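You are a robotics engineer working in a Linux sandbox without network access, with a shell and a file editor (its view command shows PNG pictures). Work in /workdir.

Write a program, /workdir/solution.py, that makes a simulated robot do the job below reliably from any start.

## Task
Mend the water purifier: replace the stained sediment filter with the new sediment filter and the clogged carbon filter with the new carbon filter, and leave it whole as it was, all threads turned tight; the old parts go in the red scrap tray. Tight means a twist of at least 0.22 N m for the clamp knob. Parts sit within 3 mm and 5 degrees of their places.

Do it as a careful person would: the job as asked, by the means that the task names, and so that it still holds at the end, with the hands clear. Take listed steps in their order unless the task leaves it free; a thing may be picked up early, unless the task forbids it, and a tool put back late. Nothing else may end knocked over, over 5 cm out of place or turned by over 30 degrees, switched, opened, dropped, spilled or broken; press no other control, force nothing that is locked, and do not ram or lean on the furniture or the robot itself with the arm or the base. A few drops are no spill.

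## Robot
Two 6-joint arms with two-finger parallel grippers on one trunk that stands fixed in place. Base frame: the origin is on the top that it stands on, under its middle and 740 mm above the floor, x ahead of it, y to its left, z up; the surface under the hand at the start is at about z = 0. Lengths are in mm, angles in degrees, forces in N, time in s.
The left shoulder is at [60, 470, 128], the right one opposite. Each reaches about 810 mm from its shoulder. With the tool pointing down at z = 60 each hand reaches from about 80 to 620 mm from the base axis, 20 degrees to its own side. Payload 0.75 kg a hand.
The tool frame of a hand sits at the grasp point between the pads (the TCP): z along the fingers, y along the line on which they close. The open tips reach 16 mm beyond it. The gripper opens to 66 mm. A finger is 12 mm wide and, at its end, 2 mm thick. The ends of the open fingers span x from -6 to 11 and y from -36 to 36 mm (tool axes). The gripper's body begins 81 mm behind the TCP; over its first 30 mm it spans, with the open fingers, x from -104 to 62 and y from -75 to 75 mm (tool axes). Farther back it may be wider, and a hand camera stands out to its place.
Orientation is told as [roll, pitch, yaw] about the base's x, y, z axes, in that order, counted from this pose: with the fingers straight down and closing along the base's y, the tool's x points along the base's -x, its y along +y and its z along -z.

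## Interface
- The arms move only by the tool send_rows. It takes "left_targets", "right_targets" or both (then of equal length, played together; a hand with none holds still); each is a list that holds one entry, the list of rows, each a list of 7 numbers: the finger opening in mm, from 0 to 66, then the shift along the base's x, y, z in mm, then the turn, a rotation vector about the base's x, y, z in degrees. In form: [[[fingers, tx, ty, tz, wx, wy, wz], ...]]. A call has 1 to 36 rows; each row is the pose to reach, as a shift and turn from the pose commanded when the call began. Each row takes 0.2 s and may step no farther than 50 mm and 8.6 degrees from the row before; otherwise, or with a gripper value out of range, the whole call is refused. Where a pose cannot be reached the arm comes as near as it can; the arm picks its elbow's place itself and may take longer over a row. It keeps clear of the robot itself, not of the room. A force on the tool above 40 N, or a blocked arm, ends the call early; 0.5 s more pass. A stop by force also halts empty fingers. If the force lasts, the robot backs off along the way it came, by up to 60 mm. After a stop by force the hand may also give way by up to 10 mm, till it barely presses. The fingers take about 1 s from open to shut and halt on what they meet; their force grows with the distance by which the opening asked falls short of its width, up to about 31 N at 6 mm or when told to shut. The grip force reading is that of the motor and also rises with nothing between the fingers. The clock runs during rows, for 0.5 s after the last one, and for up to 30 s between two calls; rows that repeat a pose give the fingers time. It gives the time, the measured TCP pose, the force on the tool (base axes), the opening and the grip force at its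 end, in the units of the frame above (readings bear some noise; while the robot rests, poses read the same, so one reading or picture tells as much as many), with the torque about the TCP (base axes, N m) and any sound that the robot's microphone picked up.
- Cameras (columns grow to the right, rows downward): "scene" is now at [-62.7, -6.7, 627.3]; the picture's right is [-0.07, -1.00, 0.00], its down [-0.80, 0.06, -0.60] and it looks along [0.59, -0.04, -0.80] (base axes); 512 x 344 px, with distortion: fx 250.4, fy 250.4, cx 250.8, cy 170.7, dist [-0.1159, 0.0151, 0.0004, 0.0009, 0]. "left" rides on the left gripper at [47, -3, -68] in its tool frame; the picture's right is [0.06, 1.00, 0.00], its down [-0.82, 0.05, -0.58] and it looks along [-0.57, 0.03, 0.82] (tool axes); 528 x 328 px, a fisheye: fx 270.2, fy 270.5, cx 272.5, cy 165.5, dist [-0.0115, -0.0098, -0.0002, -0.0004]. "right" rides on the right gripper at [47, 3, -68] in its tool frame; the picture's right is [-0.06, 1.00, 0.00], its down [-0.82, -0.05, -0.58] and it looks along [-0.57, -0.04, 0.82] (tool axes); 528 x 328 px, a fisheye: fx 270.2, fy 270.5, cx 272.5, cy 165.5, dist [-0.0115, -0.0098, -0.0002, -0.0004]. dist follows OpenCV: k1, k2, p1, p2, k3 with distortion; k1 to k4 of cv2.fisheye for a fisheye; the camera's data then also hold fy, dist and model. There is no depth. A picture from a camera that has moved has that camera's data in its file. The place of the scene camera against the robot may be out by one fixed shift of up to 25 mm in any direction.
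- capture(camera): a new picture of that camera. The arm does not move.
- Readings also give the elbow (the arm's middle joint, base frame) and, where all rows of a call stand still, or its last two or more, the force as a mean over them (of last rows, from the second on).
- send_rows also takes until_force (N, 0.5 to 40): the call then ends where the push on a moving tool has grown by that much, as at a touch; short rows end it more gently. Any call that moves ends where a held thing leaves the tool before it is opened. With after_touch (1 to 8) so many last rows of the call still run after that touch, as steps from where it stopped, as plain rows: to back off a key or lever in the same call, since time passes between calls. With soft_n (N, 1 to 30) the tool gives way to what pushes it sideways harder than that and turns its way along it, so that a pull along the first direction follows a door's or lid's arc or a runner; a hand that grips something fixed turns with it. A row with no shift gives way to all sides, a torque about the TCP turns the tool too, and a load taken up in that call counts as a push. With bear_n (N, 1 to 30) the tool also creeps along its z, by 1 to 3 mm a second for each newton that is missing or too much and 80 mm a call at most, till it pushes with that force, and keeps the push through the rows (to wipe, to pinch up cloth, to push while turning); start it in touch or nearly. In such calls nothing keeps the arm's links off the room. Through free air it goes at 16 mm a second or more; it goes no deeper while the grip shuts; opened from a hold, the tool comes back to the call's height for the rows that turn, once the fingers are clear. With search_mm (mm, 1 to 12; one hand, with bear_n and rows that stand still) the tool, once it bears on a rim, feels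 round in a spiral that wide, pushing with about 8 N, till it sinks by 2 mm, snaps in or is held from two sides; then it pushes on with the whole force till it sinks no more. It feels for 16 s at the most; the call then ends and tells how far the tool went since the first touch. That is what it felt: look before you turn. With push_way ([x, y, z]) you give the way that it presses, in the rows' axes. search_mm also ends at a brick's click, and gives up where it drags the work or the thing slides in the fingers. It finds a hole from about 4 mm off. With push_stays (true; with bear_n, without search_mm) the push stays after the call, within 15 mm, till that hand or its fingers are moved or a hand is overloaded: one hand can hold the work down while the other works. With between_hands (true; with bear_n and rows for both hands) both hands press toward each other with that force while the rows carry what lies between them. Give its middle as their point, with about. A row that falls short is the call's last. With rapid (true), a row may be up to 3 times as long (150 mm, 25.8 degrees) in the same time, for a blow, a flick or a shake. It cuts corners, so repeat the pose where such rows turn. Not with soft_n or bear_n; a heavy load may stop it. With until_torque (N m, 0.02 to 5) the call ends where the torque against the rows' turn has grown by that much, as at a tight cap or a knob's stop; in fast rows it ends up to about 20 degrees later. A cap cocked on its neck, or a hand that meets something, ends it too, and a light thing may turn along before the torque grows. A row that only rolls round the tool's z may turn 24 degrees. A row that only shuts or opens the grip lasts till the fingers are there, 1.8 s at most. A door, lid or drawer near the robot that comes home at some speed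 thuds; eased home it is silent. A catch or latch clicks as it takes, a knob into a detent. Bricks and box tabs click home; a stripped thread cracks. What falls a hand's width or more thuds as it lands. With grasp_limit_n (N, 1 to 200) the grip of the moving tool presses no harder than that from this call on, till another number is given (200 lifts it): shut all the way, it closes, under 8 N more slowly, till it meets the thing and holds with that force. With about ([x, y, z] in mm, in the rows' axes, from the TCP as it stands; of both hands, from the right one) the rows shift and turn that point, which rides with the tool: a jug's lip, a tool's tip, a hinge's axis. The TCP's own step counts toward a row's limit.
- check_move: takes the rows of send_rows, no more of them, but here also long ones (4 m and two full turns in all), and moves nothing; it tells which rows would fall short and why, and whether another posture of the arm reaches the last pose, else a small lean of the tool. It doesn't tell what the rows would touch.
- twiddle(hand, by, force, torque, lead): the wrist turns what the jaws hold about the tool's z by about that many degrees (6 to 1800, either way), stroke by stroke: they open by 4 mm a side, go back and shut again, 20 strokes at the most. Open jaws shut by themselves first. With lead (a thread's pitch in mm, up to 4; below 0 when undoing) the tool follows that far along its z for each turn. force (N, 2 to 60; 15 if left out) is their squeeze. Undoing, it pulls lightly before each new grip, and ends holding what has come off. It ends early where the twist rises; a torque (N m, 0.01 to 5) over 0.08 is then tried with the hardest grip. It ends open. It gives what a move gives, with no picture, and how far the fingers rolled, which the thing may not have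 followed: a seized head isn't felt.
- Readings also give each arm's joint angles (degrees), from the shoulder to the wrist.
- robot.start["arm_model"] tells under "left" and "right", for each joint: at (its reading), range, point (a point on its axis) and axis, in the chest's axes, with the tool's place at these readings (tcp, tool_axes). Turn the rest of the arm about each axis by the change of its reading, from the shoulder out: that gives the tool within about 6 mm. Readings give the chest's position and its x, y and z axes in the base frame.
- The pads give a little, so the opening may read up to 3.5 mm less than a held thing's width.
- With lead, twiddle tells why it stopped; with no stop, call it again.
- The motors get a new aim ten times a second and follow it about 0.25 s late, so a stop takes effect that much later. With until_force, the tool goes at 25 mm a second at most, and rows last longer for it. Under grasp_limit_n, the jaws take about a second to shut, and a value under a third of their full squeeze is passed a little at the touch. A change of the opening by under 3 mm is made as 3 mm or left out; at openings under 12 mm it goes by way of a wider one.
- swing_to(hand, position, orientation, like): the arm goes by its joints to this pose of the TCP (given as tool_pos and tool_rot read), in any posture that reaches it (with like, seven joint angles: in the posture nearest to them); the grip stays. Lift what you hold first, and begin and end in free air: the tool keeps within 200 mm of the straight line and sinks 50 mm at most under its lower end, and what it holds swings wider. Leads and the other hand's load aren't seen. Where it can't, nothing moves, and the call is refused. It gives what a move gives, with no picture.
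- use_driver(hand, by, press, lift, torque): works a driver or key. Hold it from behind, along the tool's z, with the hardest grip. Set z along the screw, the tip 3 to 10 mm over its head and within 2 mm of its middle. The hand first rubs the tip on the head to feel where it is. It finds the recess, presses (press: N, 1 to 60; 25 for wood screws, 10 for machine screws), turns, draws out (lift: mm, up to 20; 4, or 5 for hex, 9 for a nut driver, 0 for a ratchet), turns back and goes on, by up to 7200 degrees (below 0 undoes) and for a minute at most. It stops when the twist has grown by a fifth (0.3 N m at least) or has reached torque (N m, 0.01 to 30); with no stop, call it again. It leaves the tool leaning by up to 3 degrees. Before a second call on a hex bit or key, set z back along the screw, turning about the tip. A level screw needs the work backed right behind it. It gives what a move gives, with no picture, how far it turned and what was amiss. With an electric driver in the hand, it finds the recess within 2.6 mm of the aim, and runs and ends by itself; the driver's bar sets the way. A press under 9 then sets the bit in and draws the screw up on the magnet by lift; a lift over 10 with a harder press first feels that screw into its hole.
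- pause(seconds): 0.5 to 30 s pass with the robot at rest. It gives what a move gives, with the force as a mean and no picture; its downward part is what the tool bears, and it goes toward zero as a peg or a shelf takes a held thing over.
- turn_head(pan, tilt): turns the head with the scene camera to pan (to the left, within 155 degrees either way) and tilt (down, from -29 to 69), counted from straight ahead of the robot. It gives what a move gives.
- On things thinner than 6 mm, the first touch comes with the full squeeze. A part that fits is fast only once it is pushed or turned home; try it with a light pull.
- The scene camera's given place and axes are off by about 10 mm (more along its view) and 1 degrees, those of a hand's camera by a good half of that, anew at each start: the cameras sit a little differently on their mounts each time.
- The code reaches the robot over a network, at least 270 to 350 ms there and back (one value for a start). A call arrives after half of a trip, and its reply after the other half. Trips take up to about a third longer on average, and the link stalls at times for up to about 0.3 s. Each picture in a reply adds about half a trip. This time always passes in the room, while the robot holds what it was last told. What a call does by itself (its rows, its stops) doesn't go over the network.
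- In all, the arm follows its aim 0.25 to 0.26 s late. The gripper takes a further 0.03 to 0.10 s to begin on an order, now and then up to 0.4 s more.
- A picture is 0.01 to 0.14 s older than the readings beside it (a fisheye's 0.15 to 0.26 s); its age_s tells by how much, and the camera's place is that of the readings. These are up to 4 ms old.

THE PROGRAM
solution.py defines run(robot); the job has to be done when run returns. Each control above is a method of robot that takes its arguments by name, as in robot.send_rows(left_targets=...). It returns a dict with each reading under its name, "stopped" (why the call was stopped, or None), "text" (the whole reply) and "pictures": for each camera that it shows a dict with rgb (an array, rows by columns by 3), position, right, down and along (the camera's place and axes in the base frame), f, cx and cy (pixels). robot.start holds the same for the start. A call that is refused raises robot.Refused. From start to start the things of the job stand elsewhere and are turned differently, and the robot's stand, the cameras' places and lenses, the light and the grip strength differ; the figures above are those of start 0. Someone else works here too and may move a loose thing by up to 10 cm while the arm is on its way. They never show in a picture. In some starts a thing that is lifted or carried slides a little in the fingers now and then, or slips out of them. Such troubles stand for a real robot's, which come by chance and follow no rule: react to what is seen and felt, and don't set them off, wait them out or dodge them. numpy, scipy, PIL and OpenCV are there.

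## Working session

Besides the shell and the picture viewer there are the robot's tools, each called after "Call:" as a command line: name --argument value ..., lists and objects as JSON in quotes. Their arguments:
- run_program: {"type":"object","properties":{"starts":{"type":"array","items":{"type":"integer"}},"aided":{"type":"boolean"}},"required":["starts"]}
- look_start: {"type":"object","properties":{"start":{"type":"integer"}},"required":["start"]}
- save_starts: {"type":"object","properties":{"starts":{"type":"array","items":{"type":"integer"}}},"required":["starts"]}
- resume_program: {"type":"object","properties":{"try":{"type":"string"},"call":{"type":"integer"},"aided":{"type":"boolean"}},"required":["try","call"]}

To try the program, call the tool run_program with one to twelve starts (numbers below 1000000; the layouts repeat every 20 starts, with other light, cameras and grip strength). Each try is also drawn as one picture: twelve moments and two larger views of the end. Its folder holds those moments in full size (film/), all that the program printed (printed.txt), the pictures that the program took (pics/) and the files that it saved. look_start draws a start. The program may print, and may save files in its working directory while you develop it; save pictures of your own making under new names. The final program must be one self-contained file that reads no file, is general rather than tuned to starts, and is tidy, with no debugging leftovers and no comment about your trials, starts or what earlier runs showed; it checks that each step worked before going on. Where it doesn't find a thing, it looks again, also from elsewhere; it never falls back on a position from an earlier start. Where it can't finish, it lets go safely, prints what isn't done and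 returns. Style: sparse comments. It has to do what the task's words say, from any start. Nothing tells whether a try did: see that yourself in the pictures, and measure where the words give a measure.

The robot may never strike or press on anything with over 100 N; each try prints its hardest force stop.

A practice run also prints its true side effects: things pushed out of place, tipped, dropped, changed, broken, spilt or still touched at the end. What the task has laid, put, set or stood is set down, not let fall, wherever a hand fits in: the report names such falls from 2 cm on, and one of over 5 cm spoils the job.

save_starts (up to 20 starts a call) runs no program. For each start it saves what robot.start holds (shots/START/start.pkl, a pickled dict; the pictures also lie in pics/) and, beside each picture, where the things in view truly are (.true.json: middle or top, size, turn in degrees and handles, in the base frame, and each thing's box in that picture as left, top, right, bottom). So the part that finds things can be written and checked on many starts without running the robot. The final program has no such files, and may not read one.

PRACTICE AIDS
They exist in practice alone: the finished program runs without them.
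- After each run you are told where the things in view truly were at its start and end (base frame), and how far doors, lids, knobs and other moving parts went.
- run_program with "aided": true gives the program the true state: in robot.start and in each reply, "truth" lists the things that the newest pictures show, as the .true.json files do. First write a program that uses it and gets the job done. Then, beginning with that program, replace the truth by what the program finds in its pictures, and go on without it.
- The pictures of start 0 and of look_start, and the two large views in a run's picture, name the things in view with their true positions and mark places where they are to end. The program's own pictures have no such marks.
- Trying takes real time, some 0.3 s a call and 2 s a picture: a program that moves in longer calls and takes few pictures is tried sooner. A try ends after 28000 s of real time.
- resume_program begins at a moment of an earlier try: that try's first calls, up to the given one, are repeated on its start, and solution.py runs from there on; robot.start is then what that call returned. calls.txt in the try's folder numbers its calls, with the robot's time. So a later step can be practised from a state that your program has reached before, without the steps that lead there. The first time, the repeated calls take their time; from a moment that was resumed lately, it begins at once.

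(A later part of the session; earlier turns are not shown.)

```bash
cd /workdir; cat dev/p5_hand.py dev/p6_job.py
```

```text
# ---------------------------------------------------------------- the hands

PAD = np.array([2.5, 0, 13])
LENS = np.array([47.0, 0, -68])
SIGHT = rot(-Y * 22) @ Z
SLACK = 12.0


class Trouble(Exception):
    pass


class Slipped(Trouble):
    pass


def hull(opening):
    """Points on the outside of the fingers, the gripper's body and the camera, in the tool frame."""
    fingers = [(x, side * (opening / 2 + y), 16 - back) for back in range(0, 90, 14) for side in (1, -1)
               for x in (-3 - 0.36 * back, 10 + 0.18 * back) for y in (0, min(3 + back / 2, 42))]
    body = itertools.product(np.linspace(-104, 62, 7), np.linspace(-75, 75, 7), [-81])
    return np.array([*fingers, *body, *itertools.product((35, 66), (-20, 0, 20), [-60])])


def holding(point, yaw, tilt):
    """The tool pose with the pads at a point."""
    return pose(point, pointing(yaw, tilt)) @ pose(-PAD)


class Hand:
    """One arm. Its pose is the reading, corrected by what its camera has shown of level things."""

    def __init__(self, robot, name, readings):
        self.robot, self.name, self.readings = robot, name, readings
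        self.side = 1 if name == 'left' else -1
        self.opening = 66.0
        self.held, self.grasp = None, np.eye(4)
        self.skew = np.eye(3)
        self.rise = 0.0
        self.aim = DOWN if norm(rotvec(DOWN @ self.reading[:3, :3].T)) < 3 else self.reading[:3, :3]
        self.mount = inv(Picture(robot.start['pictures'][name]).pose) @ self.reading

    def read(self, key):
        return np.asarray(self.readings[f'{self.name}_{key}'], float)

    def call(self, control, **arguments):
        reply = getattr(self.robot, control)(**arguments)
        self.readings.update(reply)
        return reply

    @property
    def reading(self):
        return pose(self.read('tool_pos'), Rotation.from_euler('xyz', self.read('tool_rot'), degrees=True).as_matrix() @ DOWN)

    @property
    def width(self):
        return float(self.read('gripper_width'))

    @property
    def spin(self):
        """The wrist's roll about the tool's z."""
        return -self.side * self.read('joint angles')[6]

    @property
    def outside(self):
        """Points on the hand and its load, in the tool frame."""
        load = [shape.corners() * [share, share, 1] for shape in self.held.own.shapes for share in (1, 0.6, 0.2)]
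        return np.vstack([hull(self.width), apply(self.grasp, np.vstack(load))])

    def about_wrist(self, T, skew, rise):
        wrist = T[:3, 3] - T[:3, 2] * WRIST_TO_TCP
        swing = rot(Z * bearing(self.name, wrist))
        R = swing @ skew @ swing.T @ T[:3, :3]
        return pose(wrist + R[:, 2] * WRIST_TO_TCP + Z * rise, R)

    @property
    def pose(self):
        return self.about_wrist(self.reading, self.skew, self.rise)

    def level(self, seen, height):
        """Correct the pose by a level thing at a known height, seen at this pose in the tool frame."""
        T = self.reading
        swing = rot(Z * bearing(self.name, T[:3, 3] - T[:3, 2] * WRIST_TO_TCP))
        self.skew = swing.T @ align((T @ seen)[:3, 2], Z) @ swing
        self.rise += height - (self.pose @ seen)[2, 3]

    def send(self, path, **options):
        """Play tool poses as rows. The command keeps the lead that it now has over the reading."""
        now = self.reading
        swing = rot(Z * bearing(self.name, now[:3, 3]))
        lead = swing.T @ self.aim @ now[:3, :3].T @ swing
        rows = []
        for T in path:
            T = self.about_wrist(T, self.skew.T, -self.rise)
            swing = rot(Z * bearing(self.name, T[:3, 3]))
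            aim = swing @ lead @ swing.T @ T[:3, :3]
            turn = rotvec(aim @ self.aim.T)
            if rows and norm(turn) > 1 and norm(turn - rows[-1][4:]) > 180:
                turn = turn - 360 * unit(turn)
            rows.append([self.opening, *(T[:3, 3] - now[:3, 3]), *turn])
        reply = self.call('send_rows', **{f'{self.name}_targets': [np.round(rows, 3).tolist()]}, **options)
        now = self.reading
        if 'now the measured' in (reply['stopped'] or ''):
            aim = now[:3, :3]
        elif reply['stopped'] or norm(rotvec(aim @ now[:3, :3].T)) > 4:
            aim = swing @ lead @ swing.T @ now[:3, :3]
        self.aim = aim
        if self.held and self.width < self.held.width - 12:
            raise Slipped(f'the {self.held.name} slipped out of the fingers')
        return reply

    def roll(self, target, by, climb=0.0, rate=20.0, **options):
        """Turn about the tool's own axis, starting from the pose target."""
        n = int(np.ceil(abs(by) / rate))
        shares = [*(np.arange(1, n + 1) / n), 1.0]
        return self.send([shifted(target, Z * climb * s) @ pose(R=rot(Z * by * s)) for s in shares], **options)

    def way(self, stations, step):
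        """Rows through these poses, slower at both ends."""
        legs = list(zip([self.pose, *stations], stations))
        marks = np.cumsum([0] + [max(norm(B[:3, 3] - A[:3, 3]) / step,
                                     4 * norm(difference(A, between(self.name, A, B, 0.25))[3:]) / 7, 0.01) for A, B in legs])
        n = int(np.ceil(1.3 * marks[-1]))
        shares = np.arange(1, n + 1) / n
        places = np.interp(shares - 0.3 * np.sin(2 * np.pi * shares) / (2 * np.pi), marks / marks[-1], range(len(marks)))
        return [between(self.name, *legs[int(at)], at % 1) for at in np.minimum(places, len(legs) - 1e-6)]

    def wiggle(self, target, size=0.9, rows=12):
        """A fading shake of each joint, which frees it from its friction."""
        q = joints(self.name, target)
        rest = tool_at(self.name, q)
        return [target @ inv(rest) @ tool_at(self.name, q + np.array([1, 1, -1, 1, -1, 1]) * a * (-1) ** i)
                for i, a in enumerate(np.linspace(size, 0.1, rows))]

    def go(self, target, step=25.0, wiggle=False, via=(), **options):
        path = self.way([*via, target], step) + (self.wiggle(target) if wiggle else []) + [target]
        while True:
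            reply = self.send(path[:36], **options)
            if len(path) <= 36 or reply['stopped']:
                return reply
            path = path[36:]
            path = self.way(path[:1], step) + path[1:]

    def settle(self, target, within=0.6, tries=5, step=25.0):
        for _ in range(tries):
            off = target[:3, 3] - self.pose[:3, 3]
            if norm(off * [1, 1, 0.35]) < within and norm(difference(self.pose, target)[3:]) < within:
                break
            self.go(target, step, wiggle=True)

    def grip(self, opening):
        self.opening = float(opening)
        return self.send([self.pose] * 3)

    def reachable(self, T):
        """The pose, drawn back toward the shoulder as far as the arm's span asks."""
        back = -(rot(Z * bearing(self.name, T[:3, 3])) @ X)
        for _ in range(60):
            if slack(self.name, T) > SLACK / 2:
                break
            T = shifted(T, 5 * back)
        return T

    def travel(self, target, height):
        """Up to a safe height, across, and down to the target."""
        start = self.pose
        for T in (shifted(T, Z * max(height - T[2, 3], 0)) for T in (start, target)):
            if min(norm(difference(T, end)) for end in (start, target)) > 8:
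                self.go(self.reachable(T), 32)
        self.go(target, 32 if target[2, 3] > height - 8 else 20)

    def tilt_for(self, point, yaw):
        """The least tilt with which the pads reach a point."""
        for tilt in range(50):
            if slack(self.name, holding(point, yaw, tilt)) > SLACK:
                return tilt
        return 90

    def viewpoint(self, point, distance, least=0):
        for tilt in range(least, 60, 2):
            R = pointing(bearing(self.name, point), tilt)
            T = pose(point - R @ (LENS + distance * SIGHT), R)
            if slack(self.name, T) > SLACK:
                break
        return T

    def picture(self):
        picture = Picture(self.robot.capture(camera=self.name)['pictures'][self.name])
        hide_fingers(picture, self.mount, self.width)
        return picture

    def calibrate(self):
        picture = Picture(self.robot.capture(camera=self.name)['pictures'][self.name])
        self.mount, share = find_fingers(picture, inv(picture.pose) @ self.reading, self.width)
        return share

    def look(self, thing, radius=12, lift=6, turn=4, picture=None):
        """Measure a standing thing near its last place. Tells whether it is there."""
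        picture, model = picture or self.picture(), thing.model
        if self.held:
            hide_shapes(picture, self.held.own.shapes, self.mount @ self.grasp)
        T, share, tint = locate(picture, model, self.mount @ inv(self.pose), thing.pose, radius, lift, turn,
                                4 if model.period and not self.held else 1.5)
        seen = inv(self.mount) @ T
        found = share > (0.5 if tint > 0.45 else 0.68) and lean_of(self.pose @ seen) < 8
        if found:
            self.adopt(thing, seen)
        return found

    def adopt(self, thing, seen):
        """Note where a standing thing is, given its pose in the tool frame."""
        self.level(seen, thing.pose[2, 3])
        T = self.pose @ seen
        thing.pose = upright(*T[:3, 3], yaw_of(T))
        thing.views[self.name] = thing.pose, self.skew, self.rise

    def recall(self, thing):
        """Take up again what this hand last measured at a thing."""
        if self.name in thing.views:
            thing.pose, self.skew, self.rise = thing.views[self.name]

    def inspect(self, picture=None):
        """Measure how the held thing sits in the fingers. Tells whether it could be seen."""
        picture = picture or self.picture()
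        model = self.held.own
        guesses = [self.mount @ pose(PAD + Z * slid) @ pose(R=rot(Y * swing)) @ pose(-PAD) @ self.grasp
                   for slid in (0, 5) for swing in (0, -4, 4)]
        spread = [5, 5, 8, 6, 6, 6 if model.period else 0.01]
        T, share, count = max((refine(picture, model.edges, guess, guess, spread) for guess in guesses), key=lambda fit: fit[1])
        if share > 0.45:
            self.grasp = inv(self.mount) @ T
        return share > 0.45



# ---------------------------------------------------------------- the table

class Table:
    """What stands where, and how the hands move things about."""

    def __init__(self, robot):
        self.robot = robot
        readings = dict(robot.start)
        self.hands = {name: Hand(robot, name, readings) for name in SHOULDER}
        self.purifier = Thing('purifier', CLOSED_BODY)
        self.standing = [self.purifier]
        self.scene_shift = np.zeros(3)

    # ------------------------------------------------------------ finding things

    def scene(self):
        picture = Picture(self.robot.capture(camera='scene')['pictures']['scene'])
        picture.pose = shifted(picture.pose, self.scene_shift)
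        return picture

    def spot(self, picture, thing, radius, lift=0):
        """Search the scene camera's picture for a thing. Gives its pose, or None."""
        T, share, tint = locate(picture, thing.model, inv(picture.pose), thing.pose, radius, lift, 180, 1)
        if share < 0.45 or tint < 0.4:
            return None
        T, eye = picture.pose @ T, picture.pose[:3, 3]
        top = apply(T, Z * thing.model.height)
        level = eye + (top - eye) * (thing.pose[2, 3] + thing.model.height - eye[2]) / (top[2] - eye[2])
        turn = wrap(yaw_of(T) - yaw_of(thing.pose), thing.model.period or 1)
        thing.pose = upright(*level[:2], thing.pose[2, 3], yaw_of(thing.pose) + turn)
        thing.views = {}
        return T

    def find(self, thing, radius=130):
        """Look for a thing with the scene camera, from several directions if need be."""
        self.clear()
        pan = np.clip(heading(thing.pose[:2, 3] + [60, 0]), -70, 70)
        for turn, reach in ((None, radius), ((pan, 62), radius), ((pan / 2, 50), 480), ((35, 62), 480), ((-35, 62), 480)):
            if turn:
                self.robot.turn_head(pan=float(turn[0]), tilt=float(turn[1]))
            if self.spot(self.scene(), thing, reach) is not None:
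                return
        raise Trouble(f'the {thing.name} is not to be seen')

    def sight(self, hand, thing):
        """Go and look at a thing from some way off; find it anew if it is not there."""
        self.clear(hand)
        hand.recall(thing)
        for distance in (190, 230, 160):
            hand.travel(hand.viewpoint(apply(thing.pose, Z * thing.model.height), distance), self.headroom(hand))
            if hand.look(thing, 55, 15, 8):
                return
            self.find(thing)
        raise Trouble(f'the {hand.name} hand cannot make out the {thing.name}')

    # ------------------------------------------------------------ room

    def headroom(self, hand):
        """The TCP's height at which the hand and its load pass over everything."""
        return (hand.grasp[2, 3] if hand.held else 16) + self.purifier.model.height + 25

    def clear(self, but=None):
        for hand in self.hands.values():
            rest = np.array([250, hand.side * 400, 300])
            if hand is not but and norm(hand.pose[:3, 3] - rest) > 40:
                tilt = np.degrees(np.arccos(-hand.pose[2, 2])) if hand.held else 0
                hand.travel(pose(rest, pointing(bearing(hand.name, rest), tilt)), self.headroom(hand))

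    def gaps(self, points, but=None):
        """For each solid on the table, the points' level distances from it and the height of its top."""
        for thing in self.standing:
            shapes = [(thing.pose, shape) for shape in thing.own.shapes if thing is not but]
            shapes += [(thing.pose @ at, shape) for part, at in thing.parts.items() if part is not but for shape in part.own.shapes]
            for T, shape in shapes:
                yield np.maximum(shape.gap(apply(inv(T), points)), 0), T[2, 3] + shape.z1

    def approach(self, hand, thing, place, tilt=0, rise=30):
        """The best way for a hand to hold a thing at a place, as (merit, yaw, tilt)."""
        point = apply(place, Z * thing.contact)
        options = []
        for turn in range(-75, 76, 15):
            yaw = bearing(hand.name, point) + turn
            lean = max(hand.tilt_for(point + Z * rise, yaw), tilt)
            points = apply(holding(point, yaw, lean), hull(thing.width + 20))
            room = min(np.hypot(gap, np.maximum(points[:, 2] - top, 0)).min() for gap, top in self.gaps(points, thing))
            room = min(room, ROBOT[0].gap(points).min())
            options.append((min(room, 20) - 0.08 * abs(turn) - 0.4 * lean, yaw, lean))
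        return max(options)

    def best_hand(self, thing, place):
        return max(self.hands.values(), key=lambda hand: self.approach(hand, thing, place)[0])

    def free_place(self, thing, hands, yaws=(0,)):
        """The place on the table, near the robot and in reach of these hands, with the most room round it."""
        ways = circle(1, 0, 36)[:, :2]
        outlines = [apply(other.pose, np.vstack([shape.corners() for shape in other.own.shapes]))
                    for other in self.standing if other is not thing] + [shape.corners() for shape in ROBOT]
        bounds = [(outline[:, :2] @ ways.T).max(0) for outline in outlines]
        places = np.array([(x, y) for x in range(20, 360, 10) for y in range(-400, 401, 10)], float)
        reach = np.array([norm(places - SHOULDER[hand.name][:2], axis=1) for hand in hands])
        strain = 0.25 * np.maximum(reach - 560, 0).sum(0) + np.maximum(240 - reach, 0).sum(0) + 0.03 * places[:, 0]
        if len(hands) > 1:
            strain += np.maximum(150 - norm(places, axis=1), 0)
        options = []
        for yaw in yaws:
            own = (apply(upright(0, 0, 0, yaw), thing.own.shapes[0].corners())[:, :2] @ ways.T).min(0)
            room = np.min([(places @ ways.T + own - bound).max(1) for bound in bounds], 0)
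            wanted = 45 if thing.own.period else 60
            merit = np.minimum(room, wanted + room / 10) - strain - 0.05 * abs(yaw - yaws[0])
            options.append((merit.max(), room[merit.argmax()], upright(*places[merit.argmax()], 0, yaw)))
        _, room, place = max(options, key=lambda option: option[0])
        if room < 10:
            raise Trouble(f'there is no room to put the {thing.name} down')
        return place

    def carry(self, hand, target):
        """Take the load to a tool pose, low over the table but clear of all that stands on it."""
        start, outside = hand.pose, hand.outside
        shares = np.linspace(0, 1, 31)
        straight = np.array([between(hand.name, start, target, s) for s in shares])
        aside = unit(np.cross(Z, (target - start)[:3, 3]))
        routes = []
        for bulge in range(-180, 181, 30):
            way = straight.copy()
            way[:, :3, 3] = (way[:, :3, 3] + np.outer(np.sin(np.pi * shares), aside * bulge)) * [1, 1, 0]
            points = outside @ way[:, :3, :3].transpose(0, 2, 1) + way[:, None, :3, 3]
            ground = np.max([top * (gap < 20) for gap, top in self.gaps(points)], 0)
            floor = (ground + 20 - points[..., 2]).max(1)
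            floor[[0, -1]] = np.maximum(floor[[0, -1]], [start[2, 3], target[2, 3]])
            run = np.cumsum([0, *norm(np.diff(way[:, :3, 3], axis=0), axis=1)])
            way[:, 2, 3] = (floor - 1.3 * np.abs(run[:, None] - run)).max(1)
            trespass = np.maximum(35 - np.min([shape.gap(points).min(1) for shape in ROBOT], 0), 0)
            trespass += np.maximum(way[:, 0, 3] - max(start[0, 3], target[0, 3]) - 15, 0) + np.maximum(-way[:, 0, 3], 0)
            trespass += [max(SLACK / 2 - slack(hand.name, T), 0) / 4 for T in way]
            routes.append((run[-1] * (100 + (way[:, 2, 3] + points[..., 2].min(1)).mean()) / 100 + 2 * trespass.sum(), way))
        way = min(routes, key=lambda route: route[0])[1]
        hand.go(target, 30, via=[hand.reachable(T) for T in way])

    # ------------------------------------------------------------ taking and putting

    def host(self, thing):
        return next((other for other in self.standing if thing in other.parts), thing)

    def pose_of(self, thing):
        host = self.host(thing)
        return host.pose @ host.parts.get(thing, np.eye(4))

    def close_in(self, hand, thing, yaw, tilt):
        """Bring the open fingers round a thing, measuring on the way."""
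        target = lambda: holding(apply(self.pose_of(thing), Z * thing.contact), yaw, tilt)
        over = thing.own.height - thing.contact + 3
        hand.opening = min(thing.width + 20, 66)
        first = target() @ pose(-Z * (over + 25))
        hand.go(first, 20, via=[hand.reachable(shifted(first, Z * np.clip(hand.pose[2, 3] - first[2, 3], 0, 60)))])
        for _ in range(4):
            if not hand.look(self.host(thing), 18, 8, 5):
                raise Trouble(f'the {thing.name} is not where it was seen')
            above = target() @ pose(-Z * (over + 12))
            if norm(difference(above, hand.pose)[:2]) < 2.5:
                break
            hand.settle(above, 1.5, 2)
        for _ in range(4):
            hand.settle(target(), 1.0, 3, step=8)
            if not hand.look(self.host(thing), 6, 4, 2):
                raise Trouble(f'the {thing.name} is not where it was seen')
            if (np.abs(difference(target(), hand.pose)[:3]) < [2, 2, 3]).all():
                return
        raise Trouble(f'the {hand.name} hand does not get to the {thing.name}')

    def seize(self, hand, thing):
        hand.grip(0)
        if abs(hand.width - thing.width) > 4.5:
            raise Trouble(f'the fingers did not close on the {thing.name}')
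        thing.pose = self.pose_of(thing)
        hand.held, hand.grasp = thing, inv(hand.pose) @ thing.pose
        hand.grasp[1, 3] = 0
        self.host(thing).parts.pop(thing, None)
        self.standing = [other for other in self.standing if other is not thing]

    def lift(self, hand, by):
        hand.go(shifted(hand.pose, Z * by), 7)

    def carrying(self, hand, place, yaw=None):
        """The tool pose that brings the held thing to a place. A round thing may turn so that the hand faces yaw."""
        T = place @ inv(hand.grasp)
        if yaw is not None:
            T = place @ pose(R=rot(Z * (yaw - heading(T[:3, 1]) + 90))) @ inv(hand.grasp)
        return T

    def release(self, hand):
        thing, hand.held = hand.held, None
        hand.grip(min(thing.width + 20, 66))
        hand.go(hand.pose @ pose(-Z * (thing.own.height - thing.contact + 25)), 8)

    def facing(self, hand, place):
        """The heading with which the hand has most room to hold its round load at a place."""
        if not hand.held.own.period:
            return self.approach(hand, hand.held, place, lean_of(hand.grasp @ pose(R=DOWN)))[1]

    def set_down(self, hand, place):
        thing, yaw = hand.held, self.facing(hand, place)
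        self.carry(hand, shifted(self.carrying(hand, place, yaw), Z * 30))
        hand.inspect()
        hand.go(shifted(self.carrying(hand, place, yaw), Z * 16), 8)
        before, left = np.inf, self.bear(hand, place, 11)
        while before - left > 1.5 and left > -15:
            before, left = left, self.bear(hand, place, 6)
        if left > 15:
            raise Trouble(f'the {thing.name} does not come down')
        T = hand.pose @ hand.grasp
        hand.rise += place[2, 3] - T[2, 3]
        thing.pose, thing.views = upright(*T[:2, 3], place[2, 3], yaw_of(T)), {}
        self.standing.append(thing)
        self.release(hand)
        hand.look(thing)

    def park(self, hand, *others):
        part = hand.held
        natural = yaw_of(hand.pose @ hand.grasp) - bearing(hand.name, hand.pose[:3, 3]) - 90 * hand.side
        yaws = natural + np.array([0, -15, 15, -30, 30, -45, 45] if part.own.period else [0])
        self.set_down(hand, self.free_place(part, [hand, *others], yaws))

    def pick(self, hand, thing, rise, tilt=0, turn=None):
        """Take a thing up. With turn, the hand's heading is that much from the thing's own."""
        self.sight(hand, self.host(thing))
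        place = self.pose_of(thing)
        _, yaw, tilt = self.approach(hand, thing, place, tilt, rise)
        if turn is not None:
            off = wrap(yaw_of(place) + turn - yaw)
            yaw += off if abs(off) < 65 else wrap(off, 90)
        self.close_in(hand, thing, yaw, tilt)
        self.seize(hand, thing)
        self.lift(hand, rise)

    def bear(self, hand, seat, rows, force=3, stir=0.0, twist=0.0, **options):
        """Let the load sink onto what is under it, stirring and twisting it if asked. Gives its height over the seat."""
        start = hand.pose
        middle = (start @ hand.grasp)[:3, 3]
        path = []
        for i in range(rows):
            size = np.sin(np.pi * (i + 1) / rows)
            aside = rot(Z * 55 * i) @ X * stir * size
            path.append(pose(middle + aside, rot(Z * twist * size * np.sin(0.6 * i))) @ pose(-middle) @ start)
        hand.send(path, bear_n=force, push_way=[0, 0, -1], **options)
        print('        ', rows, force, stir, twist, options, (inv(seat) @ hand.pose @ hand.grasp)[:3, 3])
        return (hand.pose @ hand.grasp)[2, 3] - seat[2, 3]

    def sink(self, hand, seat, rim):
        """Ease the load down into its seat. If it misses the way in, it stops rim above it. Tells whether it went home."""
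        left = (hand.pose @ hand.grasp)[2, 3] - seat[2, 3]
        left, searched = self.bear(hand, seat, min(int(left / 2.2) + 3, 30)), False
        for _ in range(5):
            if left < min(rim / 2, 4):
                return True
            before, left = left, self.bear(hand, seat, 20, 5, 2.5, 4 if left < 12 and hand.held.own.period else 0)
            if before - left < 1.5 and left > min(rim / 2, 4):
                if searched or left < rim - 4:
                    return False
                left, searched = self.bear(hand, seat, 3, 4, search_mm=6), True
                hand.send([hand.pose] * 6, soft_n=2)
        return False
```

```bash
cd /workdir; cat dev/p7_steps.py dev/dbg.py dev/f1.py
```

```text
# ---------------------------------------------------------------- the job

class Job(Table):
    def __init__(self, robot):
        super().__init__(robot)
        self.cover = Thing('cover', COVER, 68, 34)
        self.knob = Thing('clamp knob', KNOB, 8, 34)
        self.head = Thing('filter head', HEAD, 22, 40)
        self.old = {'sediment': Thing('stained sediment filter', filter_model('brown'), 78, 44),
                    'carbon': Thing('clogged carbon filter', filter_model('grey'), 78, 44)}
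        self.new = {'sediment': Thing('new sediment filter', filter_model('white'), 78, 44),
                    'carbon': Thing('new carbon filter', filter_model('blue'), 78, 44)}
        self.scrap = Thing('scrap tray', tray_model('red', 30))
        self.spares = Thing('spares tray', tray_model('purple', 13))
        self.seats = {self.head: pose(HEAD_SEAT), self.knob: pose(KNOB_SEAT), self.cover: pose(COVER_SEAT)}
        self.purifier.parts = dict(self.seats)
        self.seats.update({filters[kind]: pose(SOCKETS[kind]) for filters in (self.old, self.new) for kind in filters})
        self.standing += [self.scrap, self.spares, *self.new.values()]
        self.surveyed = self.oriented = self.tight = False

    def survey(self):
        """Find everything. What a hand's camera shows of the purifier corrects the scene camera's place."""
        purifier = self.purifier
        self.clear()
        for hand in self.hands.values():
            hand.calibrate()
        self.find(purifier, 480)
        self.near, self.far = sorted(self.hands.values(), key=lambda hand: norm(purifier.pose[:3, 3] - SHOULDER[hand.name]))
        self.sight(self.near, purifier)
        self.clear()
        seen = self.spot(self.scene(), copy.copy(purifier), 70, 40)
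        if seen is None or norm((purifier.pose - seen)[:3, 3] + self.scene_shift) > 55:
            raise Trouble('the cameras disagree about the purifier')
        self.scene_shift += (purifier.pose - seen)[:3, 3]
        for thing in (self.scrap, self.spares):
            self.find(thing, 480)
        for thing in self.new.values():
            thing.pose = shifted(self.spares.pose, Z * 4)
            self.find(thing)
        self.surveyed = True

    def remove_cover(self):
        self.pick(self.far, self.cover, 62)
        self.park(self.far)

    def at_knob(self, hand, spin):
        """The tool pose round the knob, finger tips just over the head, with the wrist rolled by spin."""
        point = apply(self.purifier.pose, KNOB_SEAT + Z * self.knob.contact)
        yaw = bearing(hand.name, point)
        return pose(point, pointing(yaw, hand.tilt_for(point, yaw))) @ pose(-Z * PAD[2], rot(Z * spin))

    def knob_height(self, hand):
        """Measure the knob's lift off its seat, against the head."""
        picture, seat = hand.picture(), self.purifier.parts[self.knob]
        if not any(hand.look(self.purifier, *search, picture) for search in ((6, 4, 2), (18, 8, 12))):
            raise Trouble('the clamp knob cannot be made out')
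        camera = hand.mount @ inv(hand.pose)
        guesses = [camera @ self.purifier.pose @ seat @ pose(Z * dz) for dz in (0, -2.5, 2.5)]
        T = max((refine(picture, KNOB.edges, G, G, [1, 1, 5, 0.1, 0.1, 0.01]) for G in guesses), key=lambda fit: fit[1])[0]
        return (inv(camera @ self.purifier.pose) @ T)[2, 3] - KNOB_SEAT[2]

    def take_knob(self, hand, spin):
        """Roll the open hand to spin and shut it on the knob. Gives the knob's lift off its seat."""
        hand.roll(hand.pose, spin - hand.spin)
        for _ in range(5):
            height = self.knob_height(hand)
            if (np.abs(difference(self.at_knob(hand, spin), hand.pose)[:3]) > [1.8, 1.8, 3]).any():
                hand.settle(self.at_knob(hand, spin), 1.0, 3, step=6)
                continue
            hand.grip(0)
            if abs(hand.width - self.knob.width) < 3:
                return height
            hand.grip(52)
            hand.go(shifted(hand.pose, Z * 4))
        raise Trouble('the fingers do not close on the clamp knob')

    def reach_knob(self, hand):
        self.sight(hand, self.purifier)
        point = apply(self.pose_of(self.knob), Z * self.knob.contact)
        yaw = bearing(hand.name, point)
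        self.close_in(hand, self.knob, yaw, hand.tilt_for(point, yaw))

    def unscrew(self):
        hand, parts = self.near, self.purifier.parts
        self.reach_knob(hand)
        for _ in range(14):
            expected = parts[self.knob][2, 3] - KNOB_SEAT[2]
            height = (self.take_knob(hand, SWEEP / 2) + expected) / 2 + PITCH * SWEEP / 360
            hand.roll(hand.pose, -SWEEP, PITCH * SWEEP / 360)
            parts[self.knob] = pose(KNOB_SEAT + Z * min(height, THREAD))
            print('height', height)
            if height > THREAD - 0.5 and self.comes_off(hand):
                hand.roll(hand.pose, SWEEP / 2)
                self.park(hand)
                return
            hand.grip(52)
        raise Trouble('the clamp knob does not come off')

    def comes_off(self, hand):
        """Pull lightly at the knob, and lift it off if it follows."""
        start, grasp = hand.pose, inv(hand.pose) @ self.pose_of(self.knob)
        seat = self.purifier.parts.pop(self.knob)
        hand.held, hand.grasp = self.knob, grasp
        hand.send([start] * 11, bear_n=2, push_way=[0, 0, 1])
        picture = hand.picture()
        hand.inspect(picture)
        hand.look(self.purifier, 8, 14, 4, picture)
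        gap = (hand.pose @ hand.grasp)[2, 3] - KNOB_SEAT[2]
        print('gap', gap, 'rose', hand.pose[2, 3] - start[2, 3])
        if gap > THREAD + 4:
            self.lift(hand, max(34 - gap, 1))
            return True
        hand.go(start, 3)
        hand.held, self.purifier.parts[self.knob] = None, seat
        return False

    def remove_head(self):
        hand = self.near
        self.pick(hand, self.head, 66)
        self.purifier.own = STRIPPED_BODY
        self.park(hand)

    def orient(self):
        """Tell by the filters' colours which way round the open purifier stands."""
        hand, purifier = self.near, self.purifier
        purifier.own, purifier.parts = OPEN_BODY, {old: self.seats[old] for old in self.old.values()}
        hand.recall(purifier)
        hand.travel(hand.viewpoint(apply(purifier.pose, Z * 126), 200), self.headroom(hand))
        picture, camera = hand.picture(), hand.mount @ inv(hand.pose)
        turns = [pose(R=rot(Z * yaw)) for yaw in (0, 90, 180, 270)]
        fits = [locate(picture, purifier.model, camera, purifier.pose @ turn, 20, 8, 5, 4) for turn in turns]
        print([np.round(fit[1:], 2).tolist() for fit in fits])
        turn = turns[np.argmax([share + tint for _, share, tint in fits])]
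        purifier.pose, purifier.views = purifier.pose @ turn, {}
        for part in (self.head, self.cover):
            self.seats[part] = inv(turn) @ self.seats[part]
        if not hand.look(purifier, 20, 8, 5, picture):
            raise Trouble('the open purifier cannot be made out')
        self.oriented = True

    def take(self, hand, thing, goal):
        """Pick a filter up in a way that suits the place where it is to go."""
        socket = self.purifier.parts.get(thing)
        self.pick(hand, thing, 32 if socket is not None else 25, self.approach(hand, thing, goal)[2])
        if socket is not None:
            hand.go(shifted(hand.pose, self.purifier.pose[:3, :3] @ (socket[:3, 3] * [0.8, 0.8, 0])), 15)

    def fetch(self, thing, goal):
        """Get a filter into the hand that can bring it to the goal; the other hand may have to pass it over the table."""
        hand = self.best_hand(thing, goal)
        other = self.hands[OTHER[hand.name]]
        if self.approach(hand, thing, self.pose_of(thing))[0] < self.approach(other, thing, self.pose_of(thing))[0] - 5:
            stop = self.free_place(thing, [hand, other])
            self.take(other, thing, stop)
            self.set_down(other, stop)
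        self.take(hand, thing, goal)
        return hand

    def scrap_place(self, hand):
        """A corner of the scrap tray: the farthest one, or the one opposite what is already in it."""
        corners = [self.scrap.pose @ pose((x, y, 4)) for x in (-28, 28) for y in (-28, 28)]
        shunned = [self.pose_of(part)[:3, 3] for part in self.scrap.parts] or [SHOULDER[hand.name]]
        return max(corners, key=lambda corner: min(norm(corner[:3, 3] - at) for at in shunned))

    def discard(self, old):
        hand = self.fetch(old, self.scrap_place(self.best_hand(old, self.scrap.pose)))
        hand.recall(self.scrap)
        for _ in range(3):
            place = self.scrap.pose @ pose(Z * 4)
            place = shifted(place, -(rot(Z * bearing(hand.name, place[:3, 3])) @ X) * 65)
            self.carry(hand, shifted(self.carrying(hand, place, self.facing(hand, place)), Z * 55))
            if hand.look(self.scrap, 55, 0, 8):
                self.set_down(hand, self.scrap_place(hand))
                self.standing.remove(old)
                self.scrap.parts[old] = inv(self.scrap.pose) @ old.pose
                return
            self.find(self.scrap)
        raise Trouble('the scrap tray cannot be made out')

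    def line_up(self, hand, at, height):
        """Hold the load at a height over its seat, measuring both."""
        for _ in range(4):
            hand.settle(at(Z * height), 0.8, 2, step=12)
            picture = hand.picture()
            hand.inspect(picture)
            if not hand.look(self.purifier, 8, 5, 3, picture):
                raise Trouble('the purifier cannot be made out')
            if norm((at(Z * height) - hand.pose)[:2, 3]) < 1.2:
                break

    def insert(self, new):
        purifier, seat = self.purifier, self.seats[new]
        hand = self.fetch(new, purifier.pose @ seat)
        hand.recall(purifier)
        yaw = self.facing(hand, purifier.pose @ seat)
        at = lambda by: self.carrying(hand, purifier.pose @ shifted(seat, by), yaw)
        self.carry(hand, at(seat[:3, 3] * [0.8, 0.8, 0] + Z * 34))
        if not hand.look(purifier, 25, 10, 6):
            raise Trouble('the purifier is not where it was seen')
        for _ in range(3):
            self.line_up(hand, at, 24)
            if self.sink(hand, purifier.pose @ seat, 12):
                self.release(hand)
                purifier.parts[new] = seat
                hand.look(purifier)
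                return
        raise Trouble(f'the {new.name} does not go into its socket')

    def bring_over(self, hand, part, height):
        """Fetch a part that hides the purifier, and hold it over its seat by what the empty hand has measured there."""
        purifier, seat = self.purifier, self.seats[part]
        self.sight(hand, purifier)
        _, yaw, tilt = self.approach(hand, part, shifted(purifier.pose @ seat, Z * height), rise=12)
        for _ in range(2):
            hand.settle(holding(apply(purifier.pose @ seat, Z * (part.contact + height)), yaw, tilt), 1.5, 2)
            if not hand.look(purifier, 18, 8, 5):
                raise Trouble('the purifier is not where it was seen')
        self.pick(hand, part, 22, tilt, yaw - yaw_of(purifier.pose @ seat))
        hand.inspect()
        hand.recall(purifier)
        turn = heading((self.carrying(hand, purifier.pose @ seat))[:3, 1]) - 90 - yaw
        seat = seat @ pose(R=rot(-Z * 90 * np.round(wrap(turn) / 90)))
        at = lambda by: self.carrying(hand, purifier.pose @ shifted(seat, by))
        self.carry(hand, at(Z * (height + 14)))
        hand.inspect()
        hand.settle(at(Z * height), 0.7, 4, step=8)
        return seat

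    def fit(self, hand, part, height, rim):
        seat = self.bring_over(hand, part, height)
        if not self.sink(hand, self.purifier.pose @ seat, rim):
            raise Trouble(f'the {part.name} does not go on')
        self.release(hand)
        self.purifier.parts[part] = seat

    def fit_head(self):
        self.fit(self.near, self.head, 52, 40)
        self.purifier.own, self.purifier.parts = CLOSED_BODY, {self.head: self.purifier.parts[self.head]}
        self.near.look(self.purifier)

    def fit_cover(self):
        self.fit(self.far, self.cover, 55, 7)
        self.far.look(self.purifier)

    def fit_knob(self):
        hand, purifier, seat = self.near, self.purifier, pose(KNOB_SEAT + Z * THREAD)
        point = apply(purifier.pose @ seat, Z * self.knob.contact)
        yaw = bearing(hand.name, point)
        self.pick(hand, self.knob, 22, hand.tilt_for(point + Z * 15, yaw))
        hand.inspect()
        hand.recall(purifier)
        at = lambda by: self.carrying(hand, purifier.pose @ shifted(seat, by), yaw)
        self.carry(hand, at(Z * 30))
        if not hand.look(purifier, 25, 10, 6):
            raise Trouble('the purifier is not where it was seen')
        self.line_up(hand, at, 15)
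        if not self.sink(hand, purifier.pose @ seat, 6.5):
            raise Trouble('the clamp knob does not go onto its rod')
        hand.held, purifier.parts[self.knob] = None, seat
        hand.grip(52)

    def tighten(self):
        """Screw the knob down, then turn it on in small steps until its twist is well past tight."""
        hand, parts = self.near, self.purifier.parts
        if norm((hand.pose - self.at_knob(hand, 0))[:3, 3]) > 15:
            self.reach_knob(hand)
        twist = lambda: -hand.read('torque') @ hand.pose[:3, 2]
        running = [0.1]
        for _ in range(14):
            height = (self.take_knob(hand, -SWEEP / 2) + parts[self.knob][2, 3] - KNOB_SEAT[2]) / 2
            stopped = hand.roll(hand.pose, SWEEP, rate=20 if height > 2 else 12, bear_n=2, push_way=[0, 0, -1], until_torque=0.15)['stopped']
            height -= PITCH * (SWEEP / 2 + hand.spin) / 360
            parts[self.knob] = pose(KNOB_SEAT + Z * max(height, 0))
            print('height %.1f twist %.2f' % (height, twist()))
            if not stopped:
                running.append(twist())
            while stopped and height < 2 and hand.spin < SWEEP / 2:
                print('twist', twist(), hand.spin)
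                if twist() > np.median(running) + TWIST:
                    self.tight = True
                    break
                hand.roll(hand.pose, 7)
            hand.grip(52)
            if self.tight:
                self.lift(hand, 40)
                hand.roll(hand.pose, -hand.spin)
                return
        raise Trouble('the clamp knob does not get tight')

    def steps(self):
        """The steps in their order: what each achieves, whether that is so now, and how it is done."""
        fitted = lambda part: part in self.purifier.parts
        aside = lambda part: part in self.standing
        yield 'find the parts', lambda: self.surveyed, self.survey
        yield 'take the cover off', lambda: aside(self.cover), self.remove_cover
        yield 'unscrew the clamp knob', lambda: aside(self.knob), self.unscrew
        yield 'take the filter head off', lambda: aside(self.head), self.remove_head
        yield 'find the old filters', lambda: self.oriented, self.orient
        for old, new in zip(self.old.values(), self.new.values()):
            yield f'scrap the {old.name}', lambda old=old: old in self.scrap.parts, functools.partial(self.discard, old)
            yield f'fit the {new.name}', functools.partial(fitted, new), functools.partial(self.insert, new)
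        yield 'put the filter head back', lambda: fitted(self.head), self.fit_head
        yield 'put the clamp knob back', lambda: fitted(self.knob), self.fit_knob
        yield 'tighten the clamp knob', lambda: self.tight, self.tighten
        yield 'put the cover back', lambda: fitted(self.cover), self.fit_cover
# ---- practice scaffolding
import pickle,base64,sys,io,time
np.set_printoptions(precision=1,suppress=True,linewidth=200)
FITS=[]
class Spy:
    def __init__(s,r,n0=0):
        s.r=r; s.start=r.start; s.Refused=r.Refused; s.log=[]; s.n0=n0; s.truth={t['name']:t for t in r.start.get('truth',[])}; s.last=dict(r.start)
    def __getattr__(s,n):
        if n.startswith('__'): raise AttributeError(n)
        f=getattr(s.r,n)
        def g(**k):
            o=f(**k); s.last.update(o)
            if n=='capture': s.truth={t['name']:t for t in o.get('truth',[])}
            s.log.append((n,k,o))
            if o.get('stopped'): print('      STOP',s.n,o['stopped'][:110])
            for w in ('thud','click','crack'):
                if w in o.get('text',''): print('      SOUND',s.n,[l for l in o['text'].split('\n') if w in l])
            return o
        return g
    @property
    def n(s): return s.n0+len(s.log)
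    def tr(s,*names):
        return ' '.join(f"{n.split()[0][:4]}{n.split()[1][:4]}{[int(v) for v in t['centre']]}y{t.get('yaw') or 0:.0f}t{t.get('tilt')}" for n,t in s.truth.items() if any(k in n for k in names) and 'centre' in t)
SPY=None
def show(h,tag=''):
    T=h.pose
    print('   ',tag,'#%d t%.0f'%(SPY.n,h.readings['time_s']),h.name,T[:3,3],'z',T[:3,2]*57.3,'q6',h.read('joint angles')[6],'F',h.read('contact_force'),'Tz %.2f'%h.read('torque')[2],'w',h.width)
_locate=locate
LAST=[0,0]
def locate(picture,model,camera,guess,*a):
    t=time.time(); o=_locate(picture,model,camera,guess,*a); LAST[:]=o[1],o[2],time.time()-t
    FITS.append((SPY.n,picture.rgb.astype('u1'),np.packbits(picture.clear),{k:getattr(picture,k) for k in('focal','centre','dist','fisheye','pose','size')},[(type(x).__name__,vars(x)) for x in model.shapes],model.spots,model.period,camera,guess,a,o))
    return o
_look=Hand.look
def look(h,thing,*a,**k):
    G=thing.pose; ok=_look(h,thing,*a,**k); W=thing.pose
    key={'purifier':['cover','head','knob'] if len(thing.parts)>2 else ['head','knob','water']}.get(thing.name,[thing.name])
    print(f"      look #{SPY.n} {h.name[0]} {thing.name} {'ok' if ok else 'FAIL'} q{LAST[0]:.2f} c{LAST[1]:.2f} {LAST[2]:.1f}s",W[:2,3],'y%.1f'%yaw_of(W),'d',W[:2,3]-G[:2,3],'skew',rotvec(h.skew)[:2],'rise %.1f'%h.rise,SPY.tr(*key))
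    return ok
Hand.look=look
_inspect=Hand.inspect
def inspect(h,*a,**k):
    ok=_inspect(h,*a,**k); W=h.pose@h.grasp
    print(f"      inspect #{SPY.n} {h.held.name} {'ok' if ok else 'FAIL'}",h.grasp[:3,3],'axis',h.grasp[:2,2]*57.3,'at',W[:3,3],'y%.1f'%yaw_of(W),SPY.tr(h.held.name))
    return ok
Hand.inspect=inspect
_spot=Table.spot
def spot(j,p,thing,*a,**k):
    o=_spot(j,p,thing,*a,**k); print(f"      spot #{SPY.n} {thing.name} {'FAIL' if o is None else 'ok'} q{LAST[0]:.2f} c{LAST[1]:.2f} {LAST[2]:.1f}s",thing.pose[:3,3],'y%.0f'%yaw_of(thing.pose),SPY.tr(thing.name)); return o
Table.spot=spot
_send=Hand.send
def send(h,*a,**k):
    try: return _send(h,*a,**k)
    except Slipped:
        W=h.pose@h.grasp; print('SLIP',SPY.n,h.held.name,'at',W[:3,3],'t=%.0f'%SPY.last['time_s'],(SPY.log[-1][2]['stopped'] or '')[:30],'of',len(a[0])); raise
Hand.send=send
def _traced(name):
    f=getattr(Job,name)
    def g(j,h,*a,**k):
        o=f(j,h,*a,**k); show(h,name+(' %.1f'%o if isinstance(o,float) else '')); return o
    setattr(Job,name,g)
for _n in ('close_in','seize','bear','release','lift','carry'): _traced(_n)
class _P(pickle.Pickler):
    def persistent_id(s,o):
        if isinstance(o,Spy): return 'robot'
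        if o is SPY.readings: return 'readings'
        if isinstance(o,type) and o.__name__ in ('Job','Hand','Thing','Model','Box','Cylinder'): return 'class '+o.__name__
        if isinstance(o,Model):
            for k,v in globals().items():
                if v is o: return 'class '+k
class _U(pickle.Unpickler):
    def persistent_load(s,i): return SPY if i=='robot' else SPY.readings if i=='readings' else globals()[i[6:]]
def checkpoint(job,name):
    with open(f'ck_{name}_{SPY.n}.pkl','wb') as f: _P(f).dump(job)
    print(f'== {name} done at call {SPY.n}, t={SPY.last["time_s"]:.0f}')
def begin(robot):
    global SPY
    SPY=Spy(robot,globals().get('CALL0',0))
    if 'STATE' in globals():
        SPY.readings=dict(robot.start); return _U(io.BytesIO(base64.b64decode(STATE))).load()
    job=Job(SPY); SPY.readings=job.hands['left'].readings; return job
def finish():
    pickle.dump([(n,k,{a:b for a,b in o.items() if a!='pictures' or KEEP}) for n,k,o in SPY.log],open('log.pkl','wb')); pickle.dump(FITS,open('fits.pkl','wb'))
KEEP=True
def renew(job):
    job.head.own=HEAD; job.scrap.own=tray_model('red',30)
    for d,ts in ((job.old,('brown','grey')),(job.new,('white','blue'))):
        for t,c in zip(d.values(),ts): t.own=filter_model(c)
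def run(robot):
    job=begin(robot)
    try:
        for i,(what,done,step) in enumerate(job.steps()):
            if i<globals().get('FIRST',0): continue
            for attempt in range(2):
                try: step(); break
                except Trouble as e:
                    print('TROUBLE',what,e); checkpoint(job,'trouble%d'%i)
                    if isinstance(e,Slipped) or any(h.held for h in job.hands.values()) or attempt:
                        job.robot.pause(seconds=2); job.scene(); [h.picture() for h in job.hands.values()]; print(SPY.tr('')); return
                    for h in job.hands.values(): h.grip(66)
            checkpoint(job,'s%d'%i)
        job.clear()
        print('ALL DONE')
    finally: finish(); print('.'*2500)
```

```bash
cd /workdir; cat dev/e19.py dev/e20.py; cat dev/tools.py dev/pr.sh dev/calls.py dev/ov.py dev/sub.py; ls runs/027_start17 | head -40
```

```text
def run(robot):
    job=begin(robot)
    try:
        h=job.hands['left']; job.clear()
        def test(T):
            now=h.reading; rows=[[66,*(S[:3,3]-now[:3,3]),*rotvec(S[:3,:3]@h.aim.T)] for S in (shifted(T,Z*120),T)]
            r=job.robot.check_move(left_targets=[np.round(rows,2).tolist()]); return r
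        first=True
        for z in (10,70):
          for tilt in (0,-15,-30):
            for turn in (0,45,90):
                s=''
                for rad in (100,120,140,160,180,200):
                    r=test(holding(np.array([60,470,z])+rot(Z*-60)@X*rad,-60+turn,tilt))
                    if first: print({k:v for k,v in r.items() if k!='pictures'})
                    s+='x' if 'short' in r['text'] and 'would' in r['text'] else '.'
                    if first and rad==200: print(r['text'])
                    first=False
                print(z,tilt,turn,s)
        print(r['text'])
    finally: finish()
def run(robot):
    job=begin(robot)
    try:
        renew(job); P=job.purifier; hand,w=job.far,job.near
        job.sight(hand,P); seat=job.seats[job.cover]
        _, yaw, tilt = job.approach(hand, job.cover, shifted(P.pose @ seat, Z * 55), rise=12)
        job.pick(hand, job.cover, 22, tilt, yaw - yaw_of(P.pose @ seat)); hand.inspect()
        w.recall(P); w.travel(w.viewpoint(apply(P.pose,Z*100),350,36),300); w.look(P,25,12,6); job.scene()
        hand.recall(P)
        turn = heading((job.carrying(hand, P.pose @ seat))[:3, 1]) - 90 - yaw
        seat = seat @ pose(R=rot(-Z * 90 * np.round(wrap(turn) / 90)))
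        at = lambda by: job.carrying(hand, P.pose @ shifted(seat, by))
        job.carry(hand, at(Z * 69)); checkpoint(job,'hover')
        for z in (69,45,25):
            hand.settle(at(Z*z),1,2,step=8); w.picture(); print(SPY.n,SPY.tr('cover','head')); job.scene(); show(hand)
    finally: finish()
import glob,pickle,json,sys,time,os
for f in sorted(glob.glob('/workdir/dev/p[0-4]_*.py')): exec(open(f).read())
np.set_printoptions(precision=2,suppress=True,linewidth=200)
def toolpose(o,h): return pose(o[h+'_tool_pos'],Rotation.from_euler('xyz',o[h+'_tool_rot'],degrees=True).as_matrix()@DOWN)
def canvas(p,sc=2,gamma=.7,mask=True):
    im=(255*(p.rgb[:,:,::-1]/255)**gamma).astype('u1')
    if mask: im[~p.clear]=im[~p.clear]*.7+np.array([40,0,0])
    return cv2.resize(im,None,fx=sc,fy=sc,interpolation=cv2.INTER_CUBIC)
def draw(im,p,shapes,T,col=(0,255,0)):
    sc=im.shape[1]/p.size[0]
    P=(shapes if callable(shapes) else shapes.edges)(inv(T)[:3,3])[0]
    for u in p.project(apply(T,P)):
        if abs(u).max()<3000: cv2.circle(im,tuple(np.int32((u+.5)*sc)),1,col,-1)
    return im
def sheet(ims,cols,out='/workdir/v/m.png'):
    ims=list(ims)
    H=max(i.shape[0] for i in ims);W=max(i.shape[1] for i in ims)
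    ims=[cv2.copyMakeBorder(i,0,H-i.shape[0],0,W-i.shape[1],0) for i in ims]
    while len(ims)%cols: ims.append(np.zeros_like(ims[0]))
    cv2.imwrite(out,np.vstack([np.hstack(ims[k:k+cols]) for k in range(0,len(ims),cols)]))
def shots(run):
    last={}
    for nm,k,o in pickle.load(open(f'/workdir/runs/{run}/log.pkl','rb')):
        last.update({a:b for a,b in o.items() if a!='pictures'})
        if nm=='capture': yield k['camera'],o['pictures'][k['camera']],dict(last)
def mount(start,h):
    s=pickle.load(open(f'/workdir/shots/{start}/start.pkl','rb')); p=Picture(s['pictures'][h]); N=inv(p.pose)@toolpose(s,h)
    return find_fingers(p,N,66.)+(N,)
def tune(build,x0,views,steps=(2,1,.5,.25),spread=(15,15,15,5,5,5),fixed=()):
    """views: [picture,T]; coordinate search on model sizes"""
    x=dict(x0)
    def cost(x,upd=False):
        m=build(**x);s=0
        for v in views:
            T,q,n=refine(v[0],m.edges,v[1],v[1],spread,reaches=(4,2.5))
            s+=q
            if upd: v[1]=T
        return s/len(views)
    best=cost(x,True)
    for st in steps:
        for rep in range(2):
            ch=False
            for k in x:
                if k in fixed: continue
                for sg in (1,-1):
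                    while True:
                        y={**x,k:x[k]+sg*st}; c=cost(y)
                        if c>best+1e-4: x=y;best=max(c,cost(x,True));ch=True
                        else: break
            if not ch: break
        print(st,x,round(best,4))
    return x
def fits(run):
    """call number -> list of (picture, model, camera, guess, args, result)"""
    out={}
    for n,rgb,clear,at,shapes,spots,period,camera,guess,a,o in pickle.load(open(f'/workdir/runs/{run}/fits.pkl','rb')):
        p=Picture.__new__(Picture); p.__dict__.update(at); p.rgb=rgb.astype('f4'); p.smooth=cv2.GaussianBlur(p.rgb,(0,0),.8)
        p.clear=np.unpackbits(clear)[:rgb.shape[0]*rgb.shape[1]].reshape(rgb.shape[:2])>0
        S=[]
        for c,v in shapes:
            s=globals()[c].__new__(globals()[c]); s.__dict__.update(v); S.append(s)
        out.setdefault(n,[]).append((p,Model(S,spots,period),camera,guess,a,o))
    return out
#!/bin/bash
# pr.sh run [from] [to] : printed lines, shortened
sed -n "/${2:-.}/,/${3:-ZZZZ}/p" /workdir/runs/$1/printed.txt | sed 's/watepuri\[[^]]*\]y[-0-9]*t[0-9]* //; s/^ *//; s/ filter//; s/: the force on the tool changed.*//; s/\[ */[/g; s/  */ /g' | grep -v "^\.\.\.\.\." | cut -c1-${W:-170}
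import pickle,sys,numpy as np,re
np.set_printoptions(precision=1,suppress=True,linewidth=200)
run,a,b=sys.argv[1],int(sys.argv[2]),int(sys.argv[3])
L=pickle.load(open(f'/workdir/runs/{run}/log.pkl','rb'))
n0=re.search(r'CALL0=(\d+)',open(f'/workdir/runs/{run}/solution.py').read()); n0=int(n0[1]) if n0 else 0
for i,(n,k,o) in enumerate(L,n0+1):
    if a<=i<=b:
        if n!='send_rows': print(i,n,*k.values()); continue
        h='left' if 'left_targets' in k else 'right'; r=np.array(k[h+'_targets'][0])
        print(i,h[0],len(r),r[-1],*[f'{x[:6]}={v}' for x,v in k.items() if 'targ' not in x and 'way' not in x],'->',np.array(o[h+'_tool_pos']),'q456',np.array(o[h+'_joint angles'])[4:],'F',np.array(o[h+'_contact_force']),'T%.2f'%o[h+'_torque'][2],'w',o[h+'_gripper_width'],(o['stopped'] or '')[:70],[l[:200] for l in o['text'].split('\n') if ':' not in l[:45] and l.strip()] or '')
# ov.py cols scale run:call ...
exec(open('/workdir/dev/tools.py').read())
ims=[];C={}
for a in sys.argv[3:]:
    r,ns=a.split(':')
    F=C.setdefault(r,None) or fits(r); C[r]=F
    for n in ns.split(','):
        p,m,cam,g,args,o=F[int(n)][-1]
        im=draw(canvas(p,float(sys.argv[2]),.55),p,m,o[0]); cv2.putText(im,f'{r[4:]} #{n} q{o[1]:.2f} c{o[2]:.2f}',(5,15),0,.5,(0,255,255),1); ims.append(im)
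sheet(ims,int(sys.argv[1]))
def sub(f,a,b,n=1):
    f='/workdir/dev/'+f; s=open(f).read(); assert s.count(a)>=1,(f,a); open(f,'w').write(s.replace(a,b,n))
def cut(f,a,b,new):
    """replace from the start of a up to (not including) b"""
    f='/workdir/dev/'+f; s=open(f).read(); i=s.index(a); j=s.index(b,i+1) if b else len(s); open(f,'w').write(s[:i]+new+s[j:])
calls.txt
ck_s0_13.pkl
ck_s10_300.pkl
ck_s11_366.pkl
ck_s12_397.pkl
ck_s1_34.pkl
ck_s2_110.pkl
ck_s3_130.pkl
ck_s4_133.pkl
ck_s5_155.pkl
ck_s6_176.pkl
ck_s7_201.pkl
ck_s8_249.pkl
ck_s9_275.pkl
film
film.png
fits.pkl
log.pkl
pics
printed.txt
solution.py
```

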